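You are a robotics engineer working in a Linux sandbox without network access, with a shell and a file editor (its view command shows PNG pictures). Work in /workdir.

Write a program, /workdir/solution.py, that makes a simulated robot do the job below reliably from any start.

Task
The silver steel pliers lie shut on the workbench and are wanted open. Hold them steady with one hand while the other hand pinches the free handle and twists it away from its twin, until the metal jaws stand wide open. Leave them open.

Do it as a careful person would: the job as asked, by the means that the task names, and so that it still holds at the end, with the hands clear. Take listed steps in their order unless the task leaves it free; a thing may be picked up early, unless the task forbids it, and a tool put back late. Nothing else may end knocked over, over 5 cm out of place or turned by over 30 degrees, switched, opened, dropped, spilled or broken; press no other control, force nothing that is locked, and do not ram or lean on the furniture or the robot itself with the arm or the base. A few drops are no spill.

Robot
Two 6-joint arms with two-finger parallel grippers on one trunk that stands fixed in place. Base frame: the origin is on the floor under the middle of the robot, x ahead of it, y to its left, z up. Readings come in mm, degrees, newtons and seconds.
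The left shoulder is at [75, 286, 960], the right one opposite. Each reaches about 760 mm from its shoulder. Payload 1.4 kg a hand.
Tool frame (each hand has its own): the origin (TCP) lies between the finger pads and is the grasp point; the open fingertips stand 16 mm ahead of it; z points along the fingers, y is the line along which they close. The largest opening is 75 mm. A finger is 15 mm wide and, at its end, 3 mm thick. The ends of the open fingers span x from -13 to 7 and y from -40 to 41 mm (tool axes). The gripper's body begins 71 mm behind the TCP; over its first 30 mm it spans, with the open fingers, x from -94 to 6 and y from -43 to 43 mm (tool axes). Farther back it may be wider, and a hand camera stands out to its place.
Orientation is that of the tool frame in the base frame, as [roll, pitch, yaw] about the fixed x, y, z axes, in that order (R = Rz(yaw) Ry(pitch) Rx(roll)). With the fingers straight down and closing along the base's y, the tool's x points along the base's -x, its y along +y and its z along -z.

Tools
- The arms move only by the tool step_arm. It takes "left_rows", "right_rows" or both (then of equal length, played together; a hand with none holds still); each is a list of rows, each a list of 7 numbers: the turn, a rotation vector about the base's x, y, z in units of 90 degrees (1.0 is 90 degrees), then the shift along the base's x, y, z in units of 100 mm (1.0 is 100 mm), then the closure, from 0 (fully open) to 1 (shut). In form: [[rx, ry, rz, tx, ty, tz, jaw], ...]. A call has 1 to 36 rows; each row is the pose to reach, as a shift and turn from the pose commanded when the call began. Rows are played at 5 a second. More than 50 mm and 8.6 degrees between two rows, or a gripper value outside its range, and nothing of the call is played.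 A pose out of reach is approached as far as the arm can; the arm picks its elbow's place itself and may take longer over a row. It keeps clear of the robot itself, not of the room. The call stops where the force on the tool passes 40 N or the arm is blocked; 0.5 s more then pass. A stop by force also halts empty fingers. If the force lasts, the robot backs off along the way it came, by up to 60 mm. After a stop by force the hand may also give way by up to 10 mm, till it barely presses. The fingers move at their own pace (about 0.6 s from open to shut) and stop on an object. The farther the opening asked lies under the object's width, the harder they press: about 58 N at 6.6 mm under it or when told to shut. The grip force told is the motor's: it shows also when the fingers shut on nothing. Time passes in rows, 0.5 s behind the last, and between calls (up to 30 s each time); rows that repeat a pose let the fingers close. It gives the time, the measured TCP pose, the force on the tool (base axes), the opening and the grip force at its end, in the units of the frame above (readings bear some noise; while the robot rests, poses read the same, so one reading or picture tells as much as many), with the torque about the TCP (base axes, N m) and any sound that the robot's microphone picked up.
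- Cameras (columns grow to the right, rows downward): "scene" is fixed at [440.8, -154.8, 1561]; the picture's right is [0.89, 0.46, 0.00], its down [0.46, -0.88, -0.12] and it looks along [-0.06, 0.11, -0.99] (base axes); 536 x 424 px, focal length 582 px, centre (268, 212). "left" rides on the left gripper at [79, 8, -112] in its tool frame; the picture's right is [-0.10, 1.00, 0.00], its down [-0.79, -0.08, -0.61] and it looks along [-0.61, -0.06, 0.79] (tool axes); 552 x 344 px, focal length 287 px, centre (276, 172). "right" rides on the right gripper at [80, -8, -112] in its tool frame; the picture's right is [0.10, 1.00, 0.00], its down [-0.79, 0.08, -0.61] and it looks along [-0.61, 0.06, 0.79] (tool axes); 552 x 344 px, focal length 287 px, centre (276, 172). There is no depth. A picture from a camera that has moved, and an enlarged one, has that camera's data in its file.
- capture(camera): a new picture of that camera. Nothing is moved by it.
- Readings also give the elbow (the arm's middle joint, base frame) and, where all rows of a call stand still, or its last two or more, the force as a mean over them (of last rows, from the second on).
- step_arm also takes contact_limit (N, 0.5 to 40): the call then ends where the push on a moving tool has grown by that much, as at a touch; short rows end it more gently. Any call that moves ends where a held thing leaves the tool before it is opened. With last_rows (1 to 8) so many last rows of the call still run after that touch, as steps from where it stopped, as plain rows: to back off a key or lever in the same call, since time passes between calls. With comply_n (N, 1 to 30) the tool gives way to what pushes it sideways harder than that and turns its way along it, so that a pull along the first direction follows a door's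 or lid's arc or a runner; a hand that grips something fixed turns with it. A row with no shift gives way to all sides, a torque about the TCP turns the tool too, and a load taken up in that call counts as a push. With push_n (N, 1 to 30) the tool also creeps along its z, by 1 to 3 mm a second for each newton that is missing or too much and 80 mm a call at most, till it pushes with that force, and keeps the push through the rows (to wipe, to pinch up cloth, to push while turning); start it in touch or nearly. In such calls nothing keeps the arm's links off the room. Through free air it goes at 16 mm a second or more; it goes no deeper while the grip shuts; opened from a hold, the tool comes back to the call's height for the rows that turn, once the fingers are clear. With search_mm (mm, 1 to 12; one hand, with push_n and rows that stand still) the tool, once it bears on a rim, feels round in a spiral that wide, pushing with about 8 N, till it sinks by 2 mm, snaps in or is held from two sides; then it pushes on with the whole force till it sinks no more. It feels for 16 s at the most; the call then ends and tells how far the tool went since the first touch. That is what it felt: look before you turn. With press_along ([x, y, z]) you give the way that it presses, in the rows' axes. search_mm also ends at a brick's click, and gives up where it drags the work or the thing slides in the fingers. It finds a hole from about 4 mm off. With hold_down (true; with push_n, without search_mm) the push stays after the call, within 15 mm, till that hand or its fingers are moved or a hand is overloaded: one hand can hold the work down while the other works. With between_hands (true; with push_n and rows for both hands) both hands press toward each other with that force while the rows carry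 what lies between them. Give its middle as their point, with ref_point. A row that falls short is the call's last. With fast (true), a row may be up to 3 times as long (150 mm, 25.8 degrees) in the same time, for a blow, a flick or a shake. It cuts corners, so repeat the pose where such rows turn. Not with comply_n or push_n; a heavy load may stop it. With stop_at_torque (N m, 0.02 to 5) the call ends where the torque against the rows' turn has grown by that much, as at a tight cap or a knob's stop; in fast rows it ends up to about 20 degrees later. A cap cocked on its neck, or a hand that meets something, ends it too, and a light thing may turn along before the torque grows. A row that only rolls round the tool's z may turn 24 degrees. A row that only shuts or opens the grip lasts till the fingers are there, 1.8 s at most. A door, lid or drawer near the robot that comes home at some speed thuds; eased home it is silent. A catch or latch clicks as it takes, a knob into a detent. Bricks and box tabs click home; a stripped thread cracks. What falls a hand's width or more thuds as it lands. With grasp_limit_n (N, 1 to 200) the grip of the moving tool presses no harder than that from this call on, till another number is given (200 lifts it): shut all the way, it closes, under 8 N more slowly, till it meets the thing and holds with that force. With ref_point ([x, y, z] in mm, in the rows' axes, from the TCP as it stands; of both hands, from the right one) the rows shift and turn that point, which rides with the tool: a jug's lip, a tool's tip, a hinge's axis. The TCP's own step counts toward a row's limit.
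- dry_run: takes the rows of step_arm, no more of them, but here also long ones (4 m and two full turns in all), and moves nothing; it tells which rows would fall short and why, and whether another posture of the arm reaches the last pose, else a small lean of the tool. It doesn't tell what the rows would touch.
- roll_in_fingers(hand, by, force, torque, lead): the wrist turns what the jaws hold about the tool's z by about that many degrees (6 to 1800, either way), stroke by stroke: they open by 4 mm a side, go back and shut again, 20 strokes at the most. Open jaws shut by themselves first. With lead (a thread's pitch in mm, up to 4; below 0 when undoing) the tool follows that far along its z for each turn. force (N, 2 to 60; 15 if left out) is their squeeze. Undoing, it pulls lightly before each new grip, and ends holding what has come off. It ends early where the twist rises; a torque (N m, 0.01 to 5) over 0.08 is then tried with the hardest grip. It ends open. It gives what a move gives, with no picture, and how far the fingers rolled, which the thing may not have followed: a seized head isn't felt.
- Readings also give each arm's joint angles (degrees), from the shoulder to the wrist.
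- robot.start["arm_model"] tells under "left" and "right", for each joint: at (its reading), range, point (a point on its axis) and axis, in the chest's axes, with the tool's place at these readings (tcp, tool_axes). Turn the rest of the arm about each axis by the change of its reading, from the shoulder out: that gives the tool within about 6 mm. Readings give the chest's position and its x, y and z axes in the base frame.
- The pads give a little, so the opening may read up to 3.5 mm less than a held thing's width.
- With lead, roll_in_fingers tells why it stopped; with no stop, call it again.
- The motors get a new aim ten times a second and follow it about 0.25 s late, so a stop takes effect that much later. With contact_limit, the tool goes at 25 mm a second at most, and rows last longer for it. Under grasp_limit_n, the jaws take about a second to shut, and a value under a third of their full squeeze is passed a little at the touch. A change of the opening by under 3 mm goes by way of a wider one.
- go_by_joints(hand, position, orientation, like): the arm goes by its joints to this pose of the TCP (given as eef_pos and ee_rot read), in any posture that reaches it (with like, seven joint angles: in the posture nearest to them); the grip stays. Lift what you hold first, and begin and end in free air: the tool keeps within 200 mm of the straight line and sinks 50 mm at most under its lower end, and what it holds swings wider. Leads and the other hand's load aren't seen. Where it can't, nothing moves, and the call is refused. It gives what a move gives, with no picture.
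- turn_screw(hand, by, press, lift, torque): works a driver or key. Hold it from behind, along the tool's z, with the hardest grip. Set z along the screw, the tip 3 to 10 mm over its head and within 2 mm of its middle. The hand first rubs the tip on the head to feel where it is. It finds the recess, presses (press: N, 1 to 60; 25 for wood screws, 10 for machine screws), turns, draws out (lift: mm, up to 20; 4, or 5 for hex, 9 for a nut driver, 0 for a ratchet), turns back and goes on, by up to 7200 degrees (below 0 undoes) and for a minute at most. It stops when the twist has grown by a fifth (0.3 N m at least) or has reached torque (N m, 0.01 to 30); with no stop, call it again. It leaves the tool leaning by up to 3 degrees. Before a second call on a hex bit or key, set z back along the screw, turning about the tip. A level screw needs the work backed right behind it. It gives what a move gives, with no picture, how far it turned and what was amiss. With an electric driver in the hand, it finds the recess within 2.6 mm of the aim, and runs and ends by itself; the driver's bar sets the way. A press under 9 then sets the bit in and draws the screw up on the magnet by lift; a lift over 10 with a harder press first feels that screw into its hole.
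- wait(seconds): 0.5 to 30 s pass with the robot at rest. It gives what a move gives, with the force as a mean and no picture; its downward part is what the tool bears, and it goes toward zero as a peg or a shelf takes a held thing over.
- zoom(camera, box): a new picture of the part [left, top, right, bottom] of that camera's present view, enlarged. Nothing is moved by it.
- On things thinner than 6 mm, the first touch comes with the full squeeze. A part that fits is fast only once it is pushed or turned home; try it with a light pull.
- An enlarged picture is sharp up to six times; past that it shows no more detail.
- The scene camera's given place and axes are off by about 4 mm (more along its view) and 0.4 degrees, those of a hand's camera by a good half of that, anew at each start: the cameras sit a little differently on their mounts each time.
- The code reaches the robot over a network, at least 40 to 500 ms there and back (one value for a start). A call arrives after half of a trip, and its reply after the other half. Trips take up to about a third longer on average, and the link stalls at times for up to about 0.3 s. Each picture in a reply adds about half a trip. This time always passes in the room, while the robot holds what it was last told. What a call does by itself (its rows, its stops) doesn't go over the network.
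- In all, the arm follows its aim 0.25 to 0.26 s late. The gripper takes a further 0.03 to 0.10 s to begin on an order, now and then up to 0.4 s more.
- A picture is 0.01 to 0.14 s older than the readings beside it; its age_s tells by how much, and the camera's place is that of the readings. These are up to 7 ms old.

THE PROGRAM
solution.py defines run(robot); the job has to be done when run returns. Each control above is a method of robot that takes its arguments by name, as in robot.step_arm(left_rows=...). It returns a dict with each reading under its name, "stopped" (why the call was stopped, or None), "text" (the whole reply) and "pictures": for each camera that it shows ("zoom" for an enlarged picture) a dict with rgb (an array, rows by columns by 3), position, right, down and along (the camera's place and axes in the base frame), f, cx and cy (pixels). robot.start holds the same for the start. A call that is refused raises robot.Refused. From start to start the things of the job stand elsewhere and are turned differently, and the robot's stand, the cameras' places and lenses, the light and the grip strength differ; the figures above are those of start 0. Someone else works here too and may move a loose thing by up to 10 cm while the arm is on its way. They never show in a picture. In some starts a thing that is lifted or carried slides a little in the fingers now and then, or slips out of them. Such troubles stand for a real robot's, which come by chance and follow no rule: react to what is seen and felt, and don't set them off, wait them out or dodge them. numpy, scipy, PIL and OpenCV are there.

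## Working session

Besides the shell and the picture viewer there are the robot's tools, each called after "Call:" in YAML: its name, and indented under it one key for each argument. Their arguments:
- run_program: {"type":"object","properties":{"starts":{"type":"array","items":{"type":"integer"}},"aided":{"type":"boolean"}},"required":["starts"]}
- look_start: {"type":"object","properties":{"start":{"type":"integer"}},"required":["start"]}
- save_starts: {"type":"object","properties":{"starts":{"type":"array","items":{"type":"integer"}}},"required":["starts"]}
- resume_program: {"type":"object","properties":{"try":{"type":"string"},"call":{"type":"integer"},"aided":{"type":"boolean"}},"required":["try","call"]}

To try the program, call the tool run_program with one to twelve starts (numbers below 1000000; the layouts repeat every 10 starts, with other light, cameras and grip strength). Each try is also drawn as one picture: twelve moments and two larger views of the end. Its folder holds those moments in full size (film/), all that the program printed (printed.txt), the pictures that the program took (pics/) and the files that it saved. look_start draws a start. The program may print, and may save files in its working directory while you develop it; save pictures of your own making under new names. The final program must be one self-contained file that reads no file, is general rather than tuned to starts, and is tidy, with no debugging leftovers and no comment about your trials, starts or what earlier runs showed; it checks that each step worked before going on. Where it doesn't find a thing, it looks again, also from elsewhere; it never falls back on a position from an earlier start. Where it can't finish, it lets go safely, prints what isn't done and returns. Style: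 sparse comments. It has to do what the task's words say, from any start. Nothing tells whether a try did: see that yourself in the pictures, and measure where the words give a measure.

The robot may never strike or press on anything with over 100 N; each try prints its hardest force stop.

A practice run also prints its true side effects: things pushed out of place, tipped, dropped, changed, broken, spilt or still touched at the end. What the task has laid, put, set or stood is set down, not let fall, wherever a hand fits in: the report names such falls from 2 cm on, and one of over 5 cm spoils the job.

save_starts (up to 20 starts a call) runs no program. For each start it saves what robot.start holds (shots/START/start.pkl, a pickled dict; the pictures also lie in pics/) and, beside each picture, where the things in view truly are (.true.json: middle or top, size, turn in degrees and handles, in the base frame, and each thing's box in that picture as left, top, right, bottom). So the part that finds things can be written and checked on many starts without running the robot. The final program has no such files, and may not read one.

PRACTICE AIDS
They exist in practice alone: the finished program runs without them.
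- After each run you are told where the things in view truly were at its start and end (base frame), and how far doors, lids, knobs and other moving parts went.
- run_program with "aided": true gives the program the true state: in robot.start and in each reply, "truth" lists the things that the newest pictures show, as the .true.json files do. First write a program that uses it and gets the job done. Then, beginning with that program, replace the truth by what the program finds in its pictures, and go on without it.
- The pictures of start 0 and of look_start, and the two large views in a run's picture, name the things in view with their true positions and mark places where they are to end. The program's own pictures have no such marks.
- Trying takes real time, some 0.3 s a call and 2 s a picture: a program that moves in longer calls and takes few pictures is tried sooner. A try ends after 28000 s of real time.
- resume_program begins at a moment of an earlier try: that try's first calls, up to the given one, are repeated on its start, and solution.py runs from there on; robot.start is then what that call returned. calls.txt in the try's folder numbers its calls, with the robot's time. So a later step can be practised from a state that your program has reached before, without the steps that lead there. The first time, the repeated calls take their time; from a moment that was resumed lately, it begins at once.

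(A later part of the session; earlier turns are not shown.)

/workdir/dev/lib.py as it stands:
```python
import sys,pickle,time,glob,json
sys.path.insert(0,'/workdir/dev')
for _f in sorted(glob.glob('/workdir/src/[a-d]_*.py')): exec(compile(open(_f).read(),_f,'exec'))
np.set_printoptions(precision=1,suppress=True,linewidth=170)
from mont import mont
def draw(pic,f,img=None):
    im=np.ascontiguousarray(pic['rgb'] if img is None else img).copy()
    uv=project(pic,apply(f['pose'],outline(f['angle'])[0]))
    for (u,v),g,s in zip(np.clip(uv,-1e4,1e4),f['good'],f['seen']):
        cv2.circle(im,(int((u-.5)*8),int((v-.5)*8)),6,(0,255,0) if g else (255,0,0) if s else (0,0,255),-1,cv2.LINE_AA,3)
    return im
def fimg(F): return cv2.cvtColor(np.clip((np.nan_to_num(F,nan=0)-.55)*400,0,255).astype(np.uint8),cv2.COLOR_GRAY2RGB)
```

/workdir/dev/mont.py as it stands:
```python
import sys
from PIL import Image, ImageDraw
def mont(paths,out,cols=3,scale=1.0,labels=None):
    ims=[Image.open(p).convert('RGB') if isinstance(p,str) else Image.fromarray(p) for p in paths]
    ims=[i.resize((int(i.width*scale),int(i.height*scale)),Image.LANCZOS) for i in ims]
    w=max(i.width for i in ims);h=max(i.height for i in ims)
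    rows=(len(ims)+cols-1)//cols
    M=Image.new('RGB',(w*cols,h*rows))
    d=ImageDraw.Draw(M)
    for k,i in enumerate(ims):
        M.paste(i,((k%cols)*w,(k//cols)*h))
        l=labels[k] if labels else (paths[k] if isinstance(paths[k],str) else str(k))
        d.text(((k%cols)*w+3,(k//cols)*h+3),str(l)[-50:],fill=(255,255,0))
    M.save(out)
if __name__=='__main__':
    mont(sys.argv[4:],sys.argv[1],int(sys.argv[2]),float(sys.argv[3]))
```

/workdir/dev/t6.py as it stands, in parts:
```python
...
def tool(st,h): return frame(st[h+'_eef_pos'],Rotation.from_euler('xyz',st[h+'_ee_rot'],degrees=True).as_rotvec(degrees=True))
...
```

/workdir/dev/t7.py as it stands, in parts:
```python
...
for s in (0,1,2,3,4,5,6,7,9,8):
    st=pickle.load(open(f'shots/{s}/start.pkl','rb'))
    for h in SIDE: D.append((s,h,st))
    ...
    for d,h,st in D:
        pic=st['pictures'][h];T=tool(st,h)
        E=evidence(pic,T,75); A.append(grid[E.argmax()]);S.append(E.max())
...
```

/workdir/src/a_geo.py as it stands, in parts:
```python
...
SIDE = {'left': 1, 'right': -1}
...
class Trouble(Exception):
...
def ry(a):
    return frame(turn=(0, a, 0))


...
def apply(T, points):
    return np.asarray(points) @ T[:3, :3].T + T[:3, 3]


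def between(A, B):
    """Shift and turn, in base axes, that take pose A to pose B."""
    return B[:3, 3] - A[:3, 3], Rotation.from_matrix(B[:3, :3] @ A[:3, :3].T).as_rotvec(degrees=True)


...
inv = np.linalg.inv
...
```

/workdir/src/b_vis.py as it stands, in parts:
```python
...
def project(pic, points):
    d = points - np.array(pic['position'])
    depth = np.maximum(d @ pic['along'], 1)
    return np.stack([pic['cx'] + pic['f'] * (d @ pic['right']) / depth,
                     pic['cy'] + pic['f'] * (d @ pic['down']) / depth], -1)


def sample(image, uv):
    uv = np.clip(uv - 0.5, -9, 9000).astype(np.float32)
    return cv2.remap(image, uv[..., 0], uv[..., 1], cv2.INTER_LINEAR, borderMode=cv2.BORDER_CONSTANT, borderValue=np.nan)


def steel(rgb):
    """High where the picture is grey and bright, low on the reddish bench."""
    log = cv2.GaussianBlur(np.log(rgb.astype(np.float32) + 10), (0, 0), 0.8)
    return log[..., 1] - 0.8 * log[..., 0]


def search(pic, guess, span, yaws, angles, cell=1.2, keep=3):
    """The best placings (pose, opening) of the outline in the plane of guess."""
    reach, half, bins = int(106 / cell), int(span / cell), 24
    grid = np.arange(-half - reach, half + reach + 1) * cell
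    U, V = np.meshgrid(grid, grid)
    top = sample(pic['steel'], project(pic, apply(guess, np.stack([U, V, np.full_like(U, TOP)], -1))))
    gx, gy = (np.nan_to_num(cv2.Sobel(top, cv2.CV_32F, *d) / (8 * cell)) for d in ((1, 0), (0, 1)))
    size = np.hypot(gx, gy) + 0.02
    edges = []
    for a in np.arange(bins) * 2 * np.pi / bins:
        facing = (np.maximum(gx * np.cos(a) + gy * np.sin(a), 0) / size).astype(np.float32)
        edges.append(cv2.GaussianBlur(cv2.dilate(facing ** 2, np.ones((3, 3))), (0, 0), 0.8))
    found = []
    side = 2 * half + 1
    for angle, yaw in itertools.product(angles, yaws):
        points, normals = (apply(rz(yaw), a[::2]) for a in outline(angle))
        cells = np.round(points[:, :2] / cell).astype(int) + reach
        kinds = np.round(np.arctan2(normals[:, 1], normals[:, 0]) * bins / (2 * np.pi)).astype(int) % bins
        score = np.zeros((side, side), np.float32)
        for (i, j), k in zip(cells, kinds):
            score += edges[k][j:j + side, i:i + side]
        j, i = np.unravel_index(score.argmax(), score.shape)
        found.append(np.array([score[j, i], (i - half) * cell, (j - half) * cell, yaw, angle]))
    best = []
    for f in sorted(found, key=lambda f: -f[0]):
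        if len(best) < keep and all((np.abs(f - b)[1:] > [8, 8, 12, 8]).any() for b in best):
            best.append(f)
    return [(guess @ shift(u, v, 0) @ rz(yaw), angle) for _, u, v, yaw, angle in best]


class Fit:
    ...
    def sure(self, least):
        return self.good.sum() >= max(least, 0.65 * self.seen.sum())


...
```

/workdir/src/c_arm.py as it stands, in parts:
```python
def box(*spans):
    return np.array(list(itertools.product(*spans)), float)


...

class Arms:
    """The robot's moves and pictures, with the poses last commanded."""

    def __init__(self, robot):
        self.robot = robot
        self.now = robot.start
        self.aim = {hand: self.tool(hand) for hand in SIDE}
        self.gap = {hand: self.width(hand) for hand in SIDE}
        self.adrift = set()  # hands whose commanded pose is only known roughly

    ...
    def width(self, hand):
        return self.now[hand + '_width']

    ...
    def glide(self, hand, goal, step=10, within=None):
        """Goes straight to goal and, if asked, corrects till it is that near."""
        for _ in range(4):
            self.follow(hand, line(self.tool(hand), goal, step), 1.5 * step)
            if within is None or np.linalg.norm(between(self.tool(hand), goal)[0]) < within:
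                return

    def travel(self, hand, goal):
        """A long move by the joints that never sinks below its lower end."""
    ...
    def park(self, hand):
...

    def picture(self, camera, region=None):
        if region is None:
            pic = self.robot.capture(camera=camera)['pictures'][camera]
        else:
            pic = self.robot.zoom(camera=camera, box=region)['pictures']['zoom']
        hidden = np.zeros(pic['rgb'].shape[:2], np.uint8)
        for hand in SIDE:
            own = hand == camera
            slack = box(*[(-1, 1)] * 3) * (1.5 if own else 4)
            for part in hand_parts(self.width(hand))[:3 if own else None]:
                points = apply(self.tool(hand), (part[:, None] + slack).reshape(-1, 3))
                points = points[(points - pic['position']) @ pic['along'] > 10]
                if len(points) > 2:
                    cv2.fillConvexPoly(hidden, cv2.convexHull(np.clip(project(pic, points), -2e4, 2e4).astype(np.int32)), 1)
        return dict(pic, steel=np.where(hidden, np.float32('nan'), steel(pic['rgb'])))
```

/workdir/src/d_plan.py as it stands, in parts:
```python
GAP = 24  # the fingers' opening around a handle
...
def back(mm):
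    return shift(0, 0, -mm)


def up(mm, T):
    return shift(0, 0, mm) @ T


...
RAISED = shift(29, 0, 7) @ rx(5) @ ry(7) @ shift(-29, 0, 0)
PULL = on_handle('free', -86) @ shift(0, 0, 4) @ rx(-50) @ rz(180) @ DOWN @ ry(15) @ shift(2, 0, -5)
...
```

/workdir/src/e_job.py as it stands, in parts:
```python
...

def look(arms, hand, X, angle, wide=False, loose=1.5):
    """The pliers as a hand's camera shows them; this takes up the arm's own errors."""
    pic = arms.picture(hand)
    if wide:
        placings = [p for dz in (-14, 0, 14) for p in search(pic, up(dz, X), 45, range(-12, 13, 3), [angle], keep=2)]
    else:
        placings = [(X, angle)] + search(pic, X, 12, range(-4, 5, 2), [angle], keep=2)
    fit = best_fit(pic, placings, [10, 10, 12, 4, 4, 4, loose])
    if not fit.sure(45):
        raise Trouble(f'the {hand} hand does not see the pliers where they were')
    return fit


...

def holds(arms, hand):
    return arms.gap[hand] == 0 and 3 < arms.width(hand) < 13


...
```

View /workdir/dev/m.png

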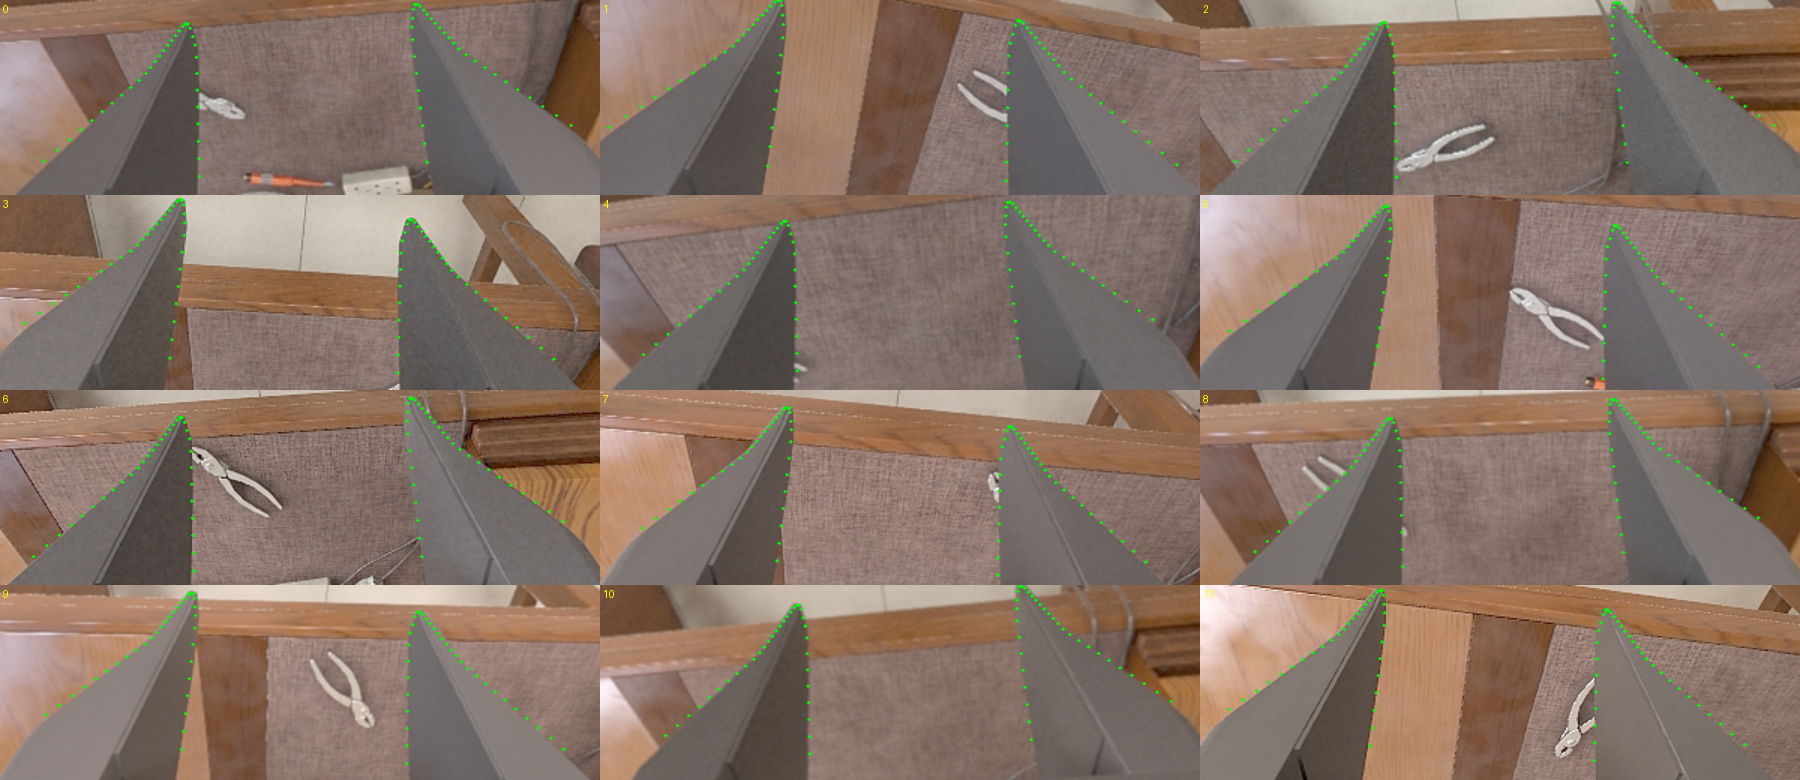

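```bash
cd /workdir; cat > dev/t8.py <<'E'
from t6 import *
from scipy.optimize import minimize
def grad(pic):
    log=cv2.GaussianBlur(np.log(pic['rgb'].astype(np.float32)+10),(0,0),1.0)
    f=np.dstack([log[...,1],3*(log[...,1]-log[...,0])])
    return np.dstack([cv2.Sobel(f,cv2.CV_32F,*d)/8 for d in ((1,0),(0,1))])
D=[]
for s in (0,1,2,3,4,5,6,7,9,8):
    st=pickle.load(open(f'shots/{s}/start.pkl','rb')); L=pickle.load(open(f'runs/{"010" if s!=8 else "009"}_start{s}/log.pkl','rb'))
    for h in SIDE:
        v=[(st['pictures'][h],tool(st,h),75)]+[(l['pic'],tool(l['state'],h),24) for l in L if l['cam']==h and l['state'][h+'_width']>20][:3]
        D.append([(p,T,w,grad(p),3 if w==75 else 1) for p,T,w in v])
def edges(F,gap):
    c=F+[0,gap/2,0]
    pts=np.array([[a+(b-a)*(i+d)/n for d in (.5,.6)] for a,b,n in zip(c,c[1:],(8,3,2,10,8)) for i in range(n)])
    return np.concatenate([pts,pts*[1,-1,1]])
def ev(v,P,M):
    tot=0
    for pic,T,w,g,k in v:
        pts=P[w];uv=project(pic,apply(T,pts)); t=uv[:,1]-uv[:,0]; t/=np.linalg.norm(t,axis=1)[:,None]
        G=sample(g,project(pic,apply(T,pts[:,0]-M[:,None])))
        across=np.linalg.norm(G[...,:2]*t[:,1:]-G[...,2:]*t[:,:1],axis=-1)
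        tot=tot+k*np.nan_to_num(across/(across+.15)).sum(1)
    return tot
F=np.array([(-36.5,.5,-19),(-5,.5,16),(5.5,.5,16),(5.5,2,16),(7.7,6.6,-15),(10,20,-48)],float)
ray=np.array([-75,0,128.]);ray/=np.linalg.norm(ray);side=np.array([ray[2],0,-ray[0]]);B=np.array([side,[0,1,0],ray])
coarse=box(np.arange(-6,6.1,.5),np.arange(-6,6.1,.5),np.arange(-9,9.1,1.5))@B; fine=box(np.arange(-.6,.61,.15),np.arange(-.6,.61,.15),np.arange(-2,2.1,.5))@B
M=None
for it in range(5):
    P={w:edges(F,w) for w in (24,75)}
    if M is None: M=np.array([coarse[ev(v,P,coarse).argmax()] for v in D])
    M=np.array([m+fine[ev(v,P,m+fine).argmax()] for v,m in zip(D,M)])
    mean=M.mean(0)*[1,0,1]; M-=mean; F=F-mean
    def cost(x):
        G=F+x.reshape(-1,3); P={w:edges(G,w) for w in (24,75)}
        return -sum(ev(v,P,m[None])[0] for v,m in zip(D,M))/20+.01*(x**2).sum()
    r=minimize(cost,np.zeros(18),method='L-BFGS-B',options=dict(eps=.1,maxiter=12)); F=F+r.x.reshape(-1,3)
    print(it,r.fun,mean,F.round(1).tolist(),flush=True)
A=M@B.T; print(A.std(0)); print(A[::2].T,A[1::2].T,sep='\n')
P={w:edges(F,w) for w in (24,75)}
for sl in (slice(0,1),slice(1,4)): print(np.std([(coarse[ev(v[sl],P,coarse).argmax()]-m)@B.T for v,m in zip(D,M)],0))
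y=np.array([1,-.5,.5,-.2,-.3,2.5,4.1,-1.8,-1.7,2]); print(y+A[::2]@[.96,0,.29])
E
python3 dev/t8.py
```

```text
0 -198.62492996525253 [-0.3  0.   1.4] [[-35.9, 1.0, -20.8], [-5.2, -0.3, 13.8], [5.5, 0.2, 14.5], [6.2, 2.4, 14.4], [7.1, 7.2, -14.5], [7.3, 21.3, -48.6]]
1 -199.27570505623663 [-0.1  0.   0.2] [[-35.7, 0.9, -21.0], [-5.0, -0.3, 13.5], [5.6, 0.2, 14.2], [6.3, 2.4, 14.1], [7.2, 7.1, -14.7], [7.4, 21.2, -48.8]]
2 -199.27660048494474 [-0.  0.  0.] [[-35.7, 0.9, -21.0], [-5.0, -0.3, 13.5], [5.6, 0.2, 14.2], [6.3, 2.4, 14.1], [7.2, 7.1, -14.7], [7.5, 21.2, -48.8]]
3 -199.27660048494474 [0. 0. 0.] [[-35.7, 0.9, -21.0], [-5.0, -0.3, 13.5], [5.6, 0.2, 14.2], [6.3, 2.4, 14.1], [7.2, 7.1, -14.7], [7.5, 21.2, -48.8]]
4 -199.27660048494474 [0. 0. 0.] [[-35.7, 0.9, -21.0], [-5.0, -0.3, 13.5], [5.6, 0.2, 14.2], [6.3, 2.4, 14.1], [7.2, 7.1, -14.7], [7.5, 21.2, -48.8]]
[1.6 1.6 3.1]
[[-0.6 -0.9 -0.2 -0.4  0.9 -1.1 -2.7 -0.3  2.9  0.6]
 [-0.8  0.4  1.8  1.9 -0.1 -3.   0.2 -0.6  0.4 -1.2]
 [ 0.9  4.4 -2.1  0.4 -3.1 -2.1 -5.1  5.4 -0.6 -4.6]]
[[-2.4 -0.4  1.4  2.4  0.1 -0.4  1.9  1.7 -3.6  1.1]
 [ 1.2  1.7  0.  -0.8 -2.   2.2 -2.8  2.5 -0.5  2.7]
 [ 5.9  1.4  1.4 -4.1 -0.1 -1.6  1.4 -0.6 -0.1  3.4]]
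[0.4 0.3 0.9]
[0.3 0.2 2.2]
[ 0.7 -0.1 -0.3 -0.5 -0.3  0.9  0.  -0.5  0.9  1.2]
```

```bash
cd /workdir; python3 - <<'E'
s=open('src/c_arm.py').read()
i=s.index('class Arms')
s='''# A finger's outline as its hand's camera sees it, in the tool frame, with y taken from the pad.
FINGER = np.array([(-35.7, 0.9, -21), (-5, -0.3, 13.5), (5.6, 0.2, 14.2), (6.3, 2.4, 14.1), (7.2, 7.1, -14.7), (7.5, 21.2, -48.8)])


def grid(*spans):
    return np.array(list(itertools.product(*spans)), float)


def finger_match(pic, tool, gap, offsets):
    """How well the fingers' outline suits the picture for each offset of the camera on its mount."""
    log = cv2.GaussianBlur(np.log(pic['rgb'].astype(np.float32) + 10), (0, 0), 1)
    shade = np.dstack([log[..., 1], 3 * (log[..., 1] - log[..., 0])])
    slope = np.dstack([cv2.Sobel(shade, cv2.CV_32F, *d) / 8 for d in ((1, 0), (0, 1))])
    corners = FINGER + [0, gap / 2, 0]
    pairs = np.array([[a + (b - a) * (i + d) / n for d in (0.5, 0.6)]
                      for a, b, n in zip(corners, corners[1:], (8, 3, 2, 10, 8)) for i in range(n)])
    pairs = np.concatenate([pairs, pairs * [1, -1, 1]])
    along = np.diff(project(pic, apply(tool, pairs)), axis=1)[:, 0]
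    along /= np.linalg.norm(along, axis=1)[:, None]
    found = sample(slope, project(pic, apply(tool, pairs[:, 0] - offsets[:, None])))
    across = np.linalg.norm(found[..., :2] * along[:, 1:] - found[..., 2:] * along[:, :1], axis=-1)
    return np.nan_to_num(across / (across + 0.15)).sum(1)


'''+s[i:]
i=s.index('    def picture')
s=s[:i]+'''    def calibrate(self, hand):
        """Parks a hand, and finds from its fingers in two pictures how its camera sits on the mount."""
        spread = np.array([1.7, 1.7, 3.2])
        steps = grid(*[np.arange(-3.5, 3.6, 0.25)] * 3)
        offsets = apply(ry(-30), steps * spread)
        match = -0.2 * (steps ** 2).sum(1)
        for _ in range(2):
            pic = self.robot.capture(camera=hand)['pictures'][hand]
            match += finger_match(pic, self.tool(hand), self.width(hand), offsets)
            self.park(hand)
        self.mount[hand] = offsets[match.argmax()]

    def picture(self, camera, region=None):
        if region is None:
            pic = dict(self.robot.capture(camera=camera)['pictures'][camera])
        else:
            pic = dict(self.robot.zoom(camera=camera, box=region)['pictures']['zoom'])
        hidden = np.zeros(pic['rgb'].shape[:2], np.uint8)
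        if camera in SIDE:
            tool = self.tool(camera)
            pic['position'] = np.array(pic['position']) + tool[:3, :3] @ self.mount[camera]
            finger = np.vstack([FINGER, (-60, 0, -48)]) + [0, self.width(camera) / 2, 0]
            for part in (finger, finger * [1, -1, 1], grid((-94, 12), (-45, 45), (-82, -44))):
                points = apply(tool, (part[:, None] + grid(*[(-0.7, 0.7)] * 3)).reshape(-1, 3))
                cv2.fillConvexPoly(hidden, cv2.convexHull(project(pic, points).astype(np.int32)), 1)
        pic['steel'] = np.where(hidden, np.float32('nan'), steel(pic['rgb']))
        return pic


'''
s=s.replace("""        self.adrift = set()""","""        self.mount = {}
        self.adrift = set()""")
open('src/c_arm.py','w').write(s)
s=open('src/b_vis.py').read()
s=s.replace("""    grid = np.arange(-half - reach, half + reach + 1) * cell
    U, V = np.meshgrid(grid, grid)""","""    ticks = np.arange(-half - reach, half + reach + 1) * cell
    U, V = np.meshgrid(ticks, ticks)""").replace("0.65 * self.seen.sum()","0.6 * self.seen.sum()")
open('src/b_vis.py','w').write(s)
s=open('src/e_job.py').read()
a=s.index('def look');b=s.index('def holds')
s=s[:a]+'''def look(arms, hand, X, angle, slack):
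    """The pliers as a hand's camera shows them, which takes up the arm's own errors; slack is the doubt in X."""
    pic = arms.picture(hand)
    yaws = np.arange(-5, 6) * slack / 4
    heights = (-slack, 0, slack) if slack > 6 else (0,)
    placings = [p for dz in heights for p in search(pic, up(dz, X), 4 * slack, yaws, [angle], keep=2)]
    fit = best_fit(pic, [(X, angle)] + placings, [slack] * 3 + [slack / 3] * 4)
    if not fit.sure(60):
        raise Trouble(f'the {hand} hand does not see the pliers where they were')
    return fit.pose, fit.angle


def approach(arms, hand, X, angle, G):
    """Brings the open fingers by sight to just short of grip G, and gives the pliers' pose as seen."""
    arms.gap[hand] = GAP
    arms.travel(hand, X @ G @ back(130) @ ry(18))
    X, _ = look(arms, hand, X, angle, 12)
    for short, within in ((55, None), (22, 2.5)):
        arms.glide(hand, X @ G @ back(short), 15, within)
        X, _ = look(arms, hand, X, angle, 3.5)
    return X


'''+s[b:]
open('src/e_job.py','w').write(s)
E
cat > dev/t9.py <<'E'
from lib import *
exec(open('src/e_job.py').read())
class Fake:
    def __init__(s,st): s.start=st
    def capture(s,camera): return dict(pictures={camera:s.pic})
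FITS=[]
_b=best_fit
def best_fit(*a):
    f=_b(*a);FITS.append((a[0],f));return f
ims=[];lab=[]
for s in map(int,sys.argv[1:]):
    st=pickle.load(open(f'shots/{s}/start.pkl','rb')); L=pickle.load(open(f'runs/{"010" if s!=8 else "009"}_start{s}/log.pkl','rb'))
    r=Fake(st);A=Arms(r);A.park=lambda h:None
    for h in SIDE: r.pic=st['pictures'][h];t=time.time();A.calibrate(h)
    print(s,{h:apply(ry(30),m) for h,m in A.mount.items()},time.time()-t)
    X=None
    for i,l in enumerate(L):
        if l['cam']=='scene' and l['fits']: Xs=l['fits'][0]['pose']; ang=l['fits'][0]['angle']
        if l['cam']=='left': X=None
        if l['cam']!='right' or l['state']['left_width']>15 or l['state']['right_width']<15: continue
        r.pic=l['pic'];A.now=l['state']; first=X is None
        if first: X=Xs@RAISED
        try: Y,a=look(A,'right',X,ang,12 if first else 3.5)
        except Trouble: print('   FAIL'); Y,a=FITS[-1][1].pose,FITS[-1][1].angle
        pic,f=FITS[-1]; d,w=between(X@PULL,Y@PULL)
        print('  ',i,f.good.sum(),f.seen.sum(),'ang %.1f'%a,d@(Y@PULL)[:3,:3],w,'tip',apply(inv(Y)@A.tool('right'),[0,0,16]));X=Y
        ims.append(draw(pic,vars(f)));lab.append(f'{s} {i}')
mont(ims[:16],'dev/m.png',4,.8,lab)
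E
python3 dev/t9.py 0 6 7 3
```

```text
0 {'left': array([-1.3, -0.4, -0.8]), 'right': array([-2.1,  0.8,  5.6])} 0.5285499095916748
   10 154 177 ang 0.0 [-1.5  9.1 -3.9] [ 2.1  1.7 -6.3] tip [-126.1   90.1   65.5]
   11 116 137 ang -0.2 [ 5.2 -1.4 -6.3] [ 0.7 -0.2  0.2] tip [-95.7   9.7   7.5]
   12 100 121 ang 0.1 [-3.6  7.   5.1] [ 0.6 -0.3  2.2] tip [-91.7   6.   -8.5]
   18 151 173 ang 2.0 [-1.3  6.7 -8.9] [ 2.1  1.4 -6.5] tip [-126.3   85.5   64.5]
   19 118 138 ang 1.9 [ 2.8 -0.2 -3.9] [2.1 0.2 3.1] tip [-95.   21.3   7.1]
   20 102 120 ang 1.2 [0.8 4.8 0.1] [-1.  -1.6 -2.2] tip [-93.4  -1.3 -10.3]
   26 151 172 ang 1.0 [-2.   5.4 -7. ] [ 2.9  1.5 -5.9] tip [-123.1   87.6   68.8]
   27 119 138 ang 1.0 [ 4.3 -1.1 -5.6] [ 0.8 -0.   0.8] tip [-94.9  15.3   4.5]
   28 104 123 ang 0.4 [-1.3  5.8  2.9] [-0.8 -1.  -1.6] tip [-93.6  -0.8  -9.5]
   34 140 175 ang 3.7 [ -1.9   6.3 -17.9] [ 2.7  1.1 -7.3] tip [-122.3   78.2   62.3]
   40 147 175 ang 1.3 [-3.5  9.9 -9.3] [ 2.4  2.1 -5.1] tip [-123.4   92.1   64.8]
   41 128 149 ang 1.1 [ 4.1 -0.9 -6.5] [ 0.5 -0.5 -0.1] tip [-94.4  28.7  19.3]
   42 116 137 ang 0.5 [-2.5 -2.6 -2.3] [ 0.1 -0.2 -0.5] tip [-84.6   9.6   3.8]
   49 143 165 ang 22.8 [ -1.   11.7 -11.1] [ 5.3 -1.2 -5.2] tip [-82.2 126.3  65.5]
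   50 141 162 ang 23.7 [ 1.1 -0.6 -2.2] [0.4 0.9 0.6] tip [-68.8  82.9  33.6]
   51 145 165 ang 24.0 [-0.2 -1.6 -0.5] [0.  0.3 0.2] tip [-64.9  59.5  15.7]
6 {'left': array([-2.5, -0.4, -4.8]), 'right': array([ 2.1, -2.5,  1.6])} 0.4678318500518799
   15 138 162 ang 3.7 [ 7.9  7.2 -3.4] [ 2.5 -0.6  4.6] tip [-125.2   93.8   75.6]
   21 133 162 ang 2.6 [ 8.9  6.  -3.9] [ 2.  -0.9  3. ] tip [-128.2   94.6   71.1]
   27 122 166 ang 0.2 [ 4.1  7.7 12.6] [-2.7  1.1 -1.7] tip [-142.9  101.7   74. ]
   33 139 165 ang 2.6 [6.6 8.3 1.6] [ 2.2 -0.2  2.4] tip [-128.2   96.2   75.4]
   39 144 170 ang 1.4 [ 3.4 10.5  4.6] [2.6 0.1 1.9] tip [-125.4   97.4   73.8]
   40 130 151 ang 1.0 [ 5.6 -4.1 -6.5] [-0.  -0.2  0.5] tip [-102.8   15.8   13. ]
   41 123 146 ang 0.8 [-0.9  0.5  1.3] [ 0.7 -0.2  0.1] tip [-88.7  18.4  10.4]
7 {'left': array([-0.4, -0.8,  4.8]), 'right': array([ 1.7,  2.5, -0.8])} 0.46909284591674805
   10 123 163 ang 4.0 [15.3  4.8  6.3] [ 2.   5.8 -9.8] tip [-148.    86.5   72. ]
   11 124 163 ang 2.6 [ -3.6 -10.3  -4.5] [-1.1 -0.3 -0.8] tip [-96.6  35.7  34.2]
   12 110 144 ang 1.2 [-4.5  1.9  0.4] [-0.3 -2.  -3.1] tip [-85.7  13.5   1.4]
   19 126 156 ang 24.4 [ 14.1 -14.1  19.9] [ 2.2  6.9 -7.2] tip [-97.9 137.4  81.1]
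   20 136 168 ang 25.2 [-11.7  -1.5   0.3] [-0.3  0.5  0.7] tip [-60.8  87.   32.1]
   21 120 156 ang 25.9 [-5.3  4.1 -2. ] [0.2 0.3 0.5] tip [-67.1  60.8   5. ]
   29 128 153 ang 27.1 [ 15.  -19.2  19.7] [ 2.   5.4 -9.3] tip [-99.3 137.6  86.6]
   30 139 167 ang 28.0 [-13.    1.3   0.4] [1.2 0.7 2.9] tip [-54.4  91.7  29.4]
   31 129 149 ang 27.5 [-4.7  5.7  0. ] [-0.2 -0.7 -0.8] tip [-65.9  61.6   2.7]
3 {'left': array([-0.4,  1.7,  0.8]), 'right': array([ 3. ,  0. , -3.2])} 0.4141860008239746
   10 143 166 ang 1.2 [  8.3 -11.3  -2.7] [-0.7  1.7 -4.8] tip [-134.3   79.4   75.8]
   11 136 161 ang 1.1 [-2.4  1.  -0.8] [-0.1  0.7  0. ] tip [-98.8  41.1  26. ]
   12 125 149 ang 1.2 [-4.4  1.5  1. ] [0.8 0.2 1.1] tip [-88.3  22.7   9.4]
```

View /workdir/dev/m.png

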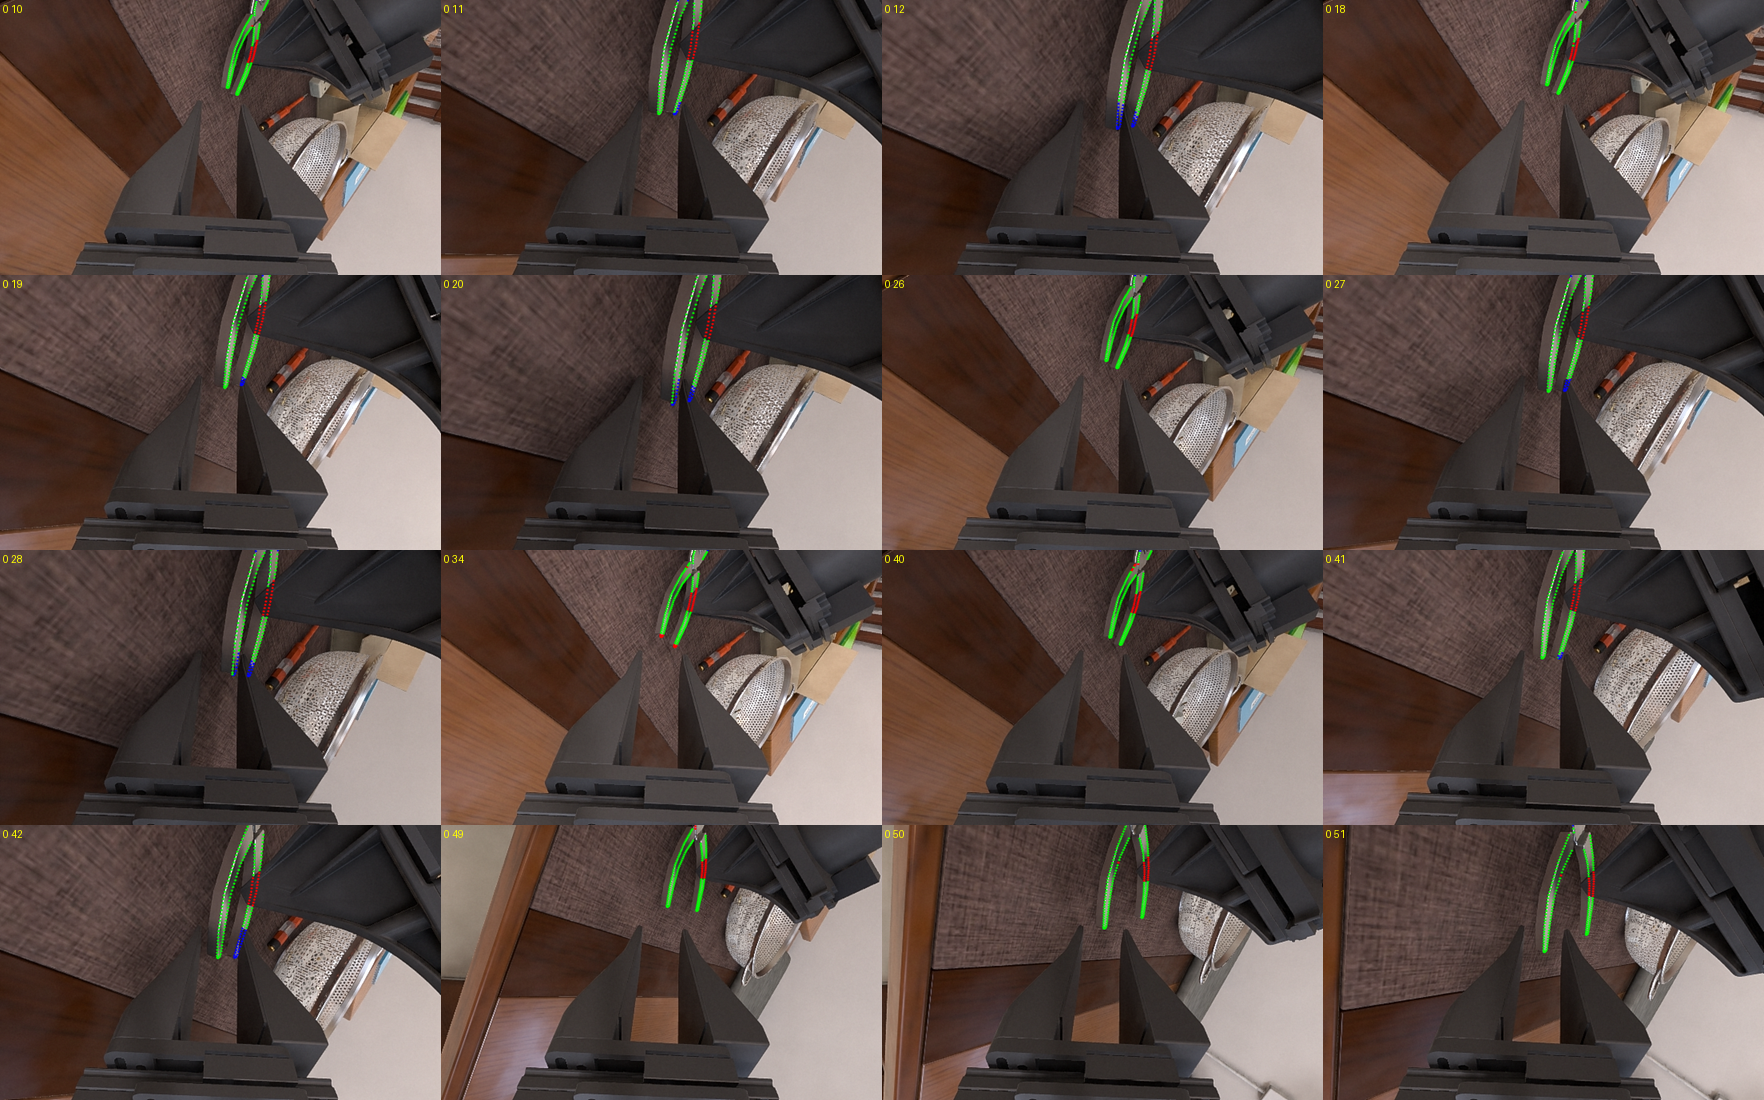

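```bash
cd /workdir && cat src/a_geo.py src/b_vis.py
```

```text
"""Opens the pliers: the left hand holds one handle while the right swings the other away."""
import contextlib
import itertools

import cv2
import numpy as np
from scipy.spatial.transform import Rotation

SIDE = {'left': 1, 'right': -1}
BENCH = 720.0
FULL = 36.0  # degrees that the hinge allows
WIDE = 33.0
MOST_STEPS = 12
PLAY = np.array([0.2, 0.8, 0.25, 0.3, 0.3, 0.25])  # degrees by which friction holds each joint back


class Trouble(Exception):
    pass


# Poses are 4 x 4 matrices in mm; angles are in degrees.

def frame(place=(0, 0, 0), turn=(0, 0, 0)):
    T = np.eye(4)
    T[:3, :3] = Rotation.from_rotvec(np.array(turn, float), degrees=True).as_matrix()
    T[:3, 3] = place
    return T


def shift(x, y, z):
    return frame((x, y, z))


def rx(a):
    return frame(turn=(a, 0, 0))


def ry(a):
    return frame(turn=(0, a, 0))


def rz(a):
    return frame(turn=(0, 0, a))


def apply(T, points):
    return np.asarray(points) @ T[:3, :3].T + T[:3, 3]


def between(A, B):
    """Shift and turn, in base axes, that take pose A to pose B."""
    return B[:3, 3] - A[:3, 3], Rotation.from_matrix(B[:3, :3] @ A[:3, :3].T).as_rotvec(degrees=True)


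def moved(T, d, w):
    return frame(T[:3, 3] + d, w) @ shift(*-T[:3, 3]) @ T


def line(A, B, step, turn=7):
    """Poses from after A up to B."""
    d, w = between(A, B)
    n = max(1, int(np.ceil(max(np.linalg.norm(d) / step, np.linalg.norm(w) / turn))))
    return [moved(A, d * a, w * a) for a in np.arange(1, n + 1) / n]


def heading(T):
    return np.degrees(np.arctan2(T[1, 0], T[0, 0]))


inv = np.linalg.inv
DOWN = ry(180)


def joints(hand, T):
    """The six joint angles for tool poses T, and how far the arm has to stretch."""
    s = SIDE[hand]
    x, z = T[..., :3, 0], T[..., :3, 2]
    wrist = T[..., :3, 3] - 166.3 * z - 44 * x - [60, 300 * s, 960]
    swing = np.arctan2(wrist[..., 1], wrist[..., 0])
    cos, sin = np.cos(swing), np.sin(swing)
    pitch = np.arctan2(-z[..., 2], z[..., 0] * cos + z[..., 1] * sin)
    out = np.hypot(wrist[..., 0], wrist[..., 1]) - 20 - 74 * np.cos(pitch)
    up = wrist[..., 2] + 74 * np.sin(pitch)
    span, a, b = np.hypot(out, up), 264, 252.24
    shoulder = np.arctan2(out, up) - np.arccos(np.clip((a * a + span ** 2 - b * b) / (2 * a * span), -1, 1))
    elbow = np.radians(193.76) - np.arccos(np.clip((a * a + b * b - span ** 2) / (2 * a * b), -1, 1))
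    sway = np.pi / 2 + s * np.arcsin(np.clip(z[..., 1] * cos - z[..., 0] * sin, -1, 1))
    under = -np.stack([np.sin(pitch) * cos, np.sin(pitch) * sin, np.cos(pitch)], -1)
    roll = -s * np.arctan2((np.cross(under, x) * z).sum(-1), (under * x).sum(-1))
    return np.degrees(np.stack([-s * swing, shoulder, elbow, pitch - shoulder - elbow + np.pi / 2, sway, roll], -1)), span


def tool_at(hand, q):
    s = SIDE[hand]
    return (shift(60, 300 * s, 960) @ rz(-s * q[0]) @ shift(20, 0, 0) @ ry(q[1]) @ shift(0, 0, 264) @ ry(q[2] - 90)
            @ shift(245, 0, 60) @ ry(q[3]) @ shift(74, 0, 0) @ rz(s * (q[4] - 90)) @ rx(-s * q[5]) @ ry(90)
            @ shift(44, 0, 166.3))


def leeway(hand, T):
    """How far poses T are from the end of the arm's reach; below zero they are beyond it."""
    q, span = joints(hand, T)
    return np.min([(507 - span) / 2, 86 - np.abs(q[..., 3]), 86 - np.abs(q[..., 4] - 90), 116 - np.abs(q[..., 5])], 0)


# The pliers' frame: origin under the pivot, x toward the jaws, the free handle on the +y side.

TOP = 8.0
MIDDLE = np.array([-45, 0, TOP])
SHAPE = {
    'fixed': ([(-100.1, -10.4), (-98.8, -8.8), (-74.0, -12.2), (-54.9, -12.6), (-38.6, -9.0), (-26.6, -2.9)],
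              [(-18.6, -11.2), (-34.4, -16.5), (-53.3, -19.6), (-73.3, -18.7), (-98.7, -12.8), (-100.1, -10.6)],
              [(10.6, 6.2), (21.6, 3.9), (28.9, -1.9)],
              [(27.4, -3.1), (20.5, -2.1), (16.2, 0.1), (10.5, -0.2)]),
    'free': ([(-26.9, 0.5), (-41.7, 7.5), (-59.8, 11.2), (-77.4, 10.4), (-96.6, 8.2), (-98.3, 10.4),
              (-97.4, 11.9), (-80.0, 16.1), (-59.5, 17.9), (-37.2, 13.7), (-19.2, 7.3)],
             [(-18.1, 2.1), (-13.0, 6.2), (-0.7, 7.6)],
             [(9.1, -4.2), (16.7, -6.3), (23.6, -5.0)],
             [(28.7, -6.5), (24.6, -10.3), (15.5, -13.5), (6.6, -13.3), (-5.0, -10.3)])}
SPINE = {'fixed': ((-98, -77, -57, -38), (-10.9, -15.1, -16.0, -13.0)),
         'free': ((-98, -77, -57, -38), (10.2, 13.3, 14.4, 10.6))}


def edge_points():
    rows = []
    for half, runs in SHAPE.items():
        for corners in map(np.array, runs):
            for a, b in zip(corners, corners[1:]):
                length = np.linalg.norm(b - a)
                n = max(2, round(length / 2))
                t = (b - a) / length
                rows += [[*(a + (b - a) * (i + 0.5) / n), TOP, t[1], -t[0], 0, half == 'free'] for i in range(n)]
    rows = np.array(rows)
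    return rows[:, :3], rows[:, 3:6], rows[:, 6] > 0


EDGE, INWARD, FREE = edge_points()


def outline(angle):
    """Edge points and inward normals of the top faces when the pliers are open by angle."""
    swung = rz(-angle)
    return tuple(np.where(FREE[:, None], apply(swung, a), a) for a in (EDGE, INWARD))


def project(pic, points):
    d = points - np.array(pic['position'])
    depth = np.maximum(d @ pic['along'], 1)
    return np.stack([pic['cx'] + pic['f'] * (d @ pic['right']) / depth,
                     pic['cy'] + pic['f'] * (d @ pic['down']) / depth], -1)


def sample(image, uv):
    uv = np.clip(uv - 0.5, -9, 9000).astype(np.float32)
    return cv2.remap(image, uv[..., 0], uv[..., 1], cv2.INTER_LINEAR, borderMode=cv2.BORDER_CONSTANT, borderValue=np.nan)


def steel(rgb):
    """High where the picture is grey and bright, low on the reddish bench."""
    log = cv2.GaussianBlur(np.log(rgb.astype(np.float32) + 10), (0, 0), 0.8)
    return log[..., 1] - 0.8 * log[..., 0]


def search(pic, guess, span, yaws, angles, cell=1.2, keep=3):
    """The best placings (pose, opening) of the outline in the plane of guess."""
    reach, half, bins = int(106 / cell), int(span / cell), 24
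    ticks = np.arange(-half - reach, half + reach + 1) * cell
    U, V = np.meshgrid(ticks, ticks)
    top = sample(pic['steel'], project(pic, apply(guess, np.stack([U, V, np.full_like(U, TOP)], -1))))
    gx, gy = (np.nan_to_num(cv2.Sobel(top, cv2.CV_32F, *d) / (8 * cell)) for d in ((1, 0), (0, 1)))
    size = np.hypot(gx, gy) + 0.02
    edges = []
    for a in np.arange(bins) * 2 * np.pi / bins:
        facing = (np.maximum(gx * np.cos(a) + gy * np.sin(a), 0) / size).astype(np.float32)
        edges.append(cv2.GaussianBlur(cv2.dilate(facing ** 2, np.ones((3, 3))), (0, 0), 0.8))
    found = []
    side = 2 * half + 1
    for angle, yaw in itertools.product(angles, yaws):
        points, normals = (apply(rz(yaw), a[::2]) for a in outline(angle))
        cells = np.round(points[:, :2] / cell).astype(int) + reach
        kinds = np.round(np.arctan2(normals[:, 1], normals[:, 0]) * bins / (2 * np.pi)).astype(int) % bins
        score = np.zeros((side, side), np.float32)
        for (i, j), k in zip(cells, kinds):
            score += edges[k][j:j + side, i:i + side]
        j, i = np.unravel_index(score.argmax(), score.shape)
        found.append(np.array([score[j, i], (i - half) * cell, (j - half) * cell, yaw, angle]))
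    best = []
    for f in sorted(found, key=lambda f: -f[0]):
        if len(best) < keep and all((np.abs(f - b)[1:] > [8, 8, 12, 8]).any() for b in best):
            best.append(f)
    return [(guess @ shift(u, v, 0) @ rz(yaw), angle) for _, u, v, yaw, angle in best]


class Fit:
    """Pose and opening fitted to a picture's edges; sigma is how far each of the seven may stray."""

    def __init__(self, pic, guess, angle, sigma):
        def placed(x):
            return guess @ frame(MIDDLE + x[:3], x[3:6]) @ shift(*-MIDDLE)

        def pixels(x, inward=0, onward=0):
            points, normals = outline(angle + x[6])
            return project(pic, apply(placed(x), points + inward * normals + onward * np.cross(normals, [0, 0, 1])))

        x = np.zeros(8)  # the last is by how many pixels glare and blur widen the steel
        sigma = np.r_[sigma, 0.7]
        for reach in (3.0, 2.5, 2.0, 1.5, 1.2, 1.0, 1.0):
            uv = pixels(x)
            along = pixels(x, onward=1) - uv
            normal = np.c_[along[:, 1], -along[:, 0]] / (np.linalg.norm(along, axis=1)[:, None] + 1e-9)
            scale = ((pixels(x, inward=1) - uv) * normal).sum(1)
            normal *= np.sign(scale)[:, None]
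            px = np.maximum(np.abs(scale), 1.2)
            s = np.arange(-reach - 1, reach + 1.01, 0.1)
            sums = np.cumsum(sample(pic['steel'], uv[:, None] + normal[:, None] * (px[:, None] * s - x[7])[..., None]), 1)
            step = (sums[:, 20:] - 2 * sums[:, 10:-10] + sums[:, :-20]) / 10
            seen = np.isfinite(step).all(1)
            step, s = np.nan_to_num(step), s[10:-10] + 0.05
            k = (step * (1 - 0.15 * (s / reach) ** 2)).argmax(1)
            height, error = step[np.arange(len(k)), k], s[k] * px
            J = np.stack([((pixels(x + 0.1 * e) - uv) * normal).sum(1) / 0.1 for e in np.eye(8)], 1)
            J[:, 7] = -1
            trust = seen * np.clip((height - 0.02) / 0.04, 0, 1) / (0.4 * px) ** 2
            d = np.zeros(8)
            for _ in range(5):
                w = trust / (1 + ((error - J @ d) / (0.5 * reach * px)) ** 2) ** 2
                d = np.linalg.solve(J.T @ (J * w[:, None]) + np.diag(sigma ** -2.0), J.T @ (w * error) - x / sigma ** 2)
            x += d
        self.pose, self.angle = placed(x), angle + x[6]
        self.seen = seen
        self.good = seen & (height > 0.035) & (np.abs(error - J @ d) < 0.5 * px)

    def sure(self, least):
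        return self.good.sum() >= max(least, 0.6 * self.seen.sum())


def best_fit(pic, placings, sigma):
    return max((Fit(pic, pose, angle, sigma) for pose, angle in placings), key=lambda fit: fit.good.sum())
```

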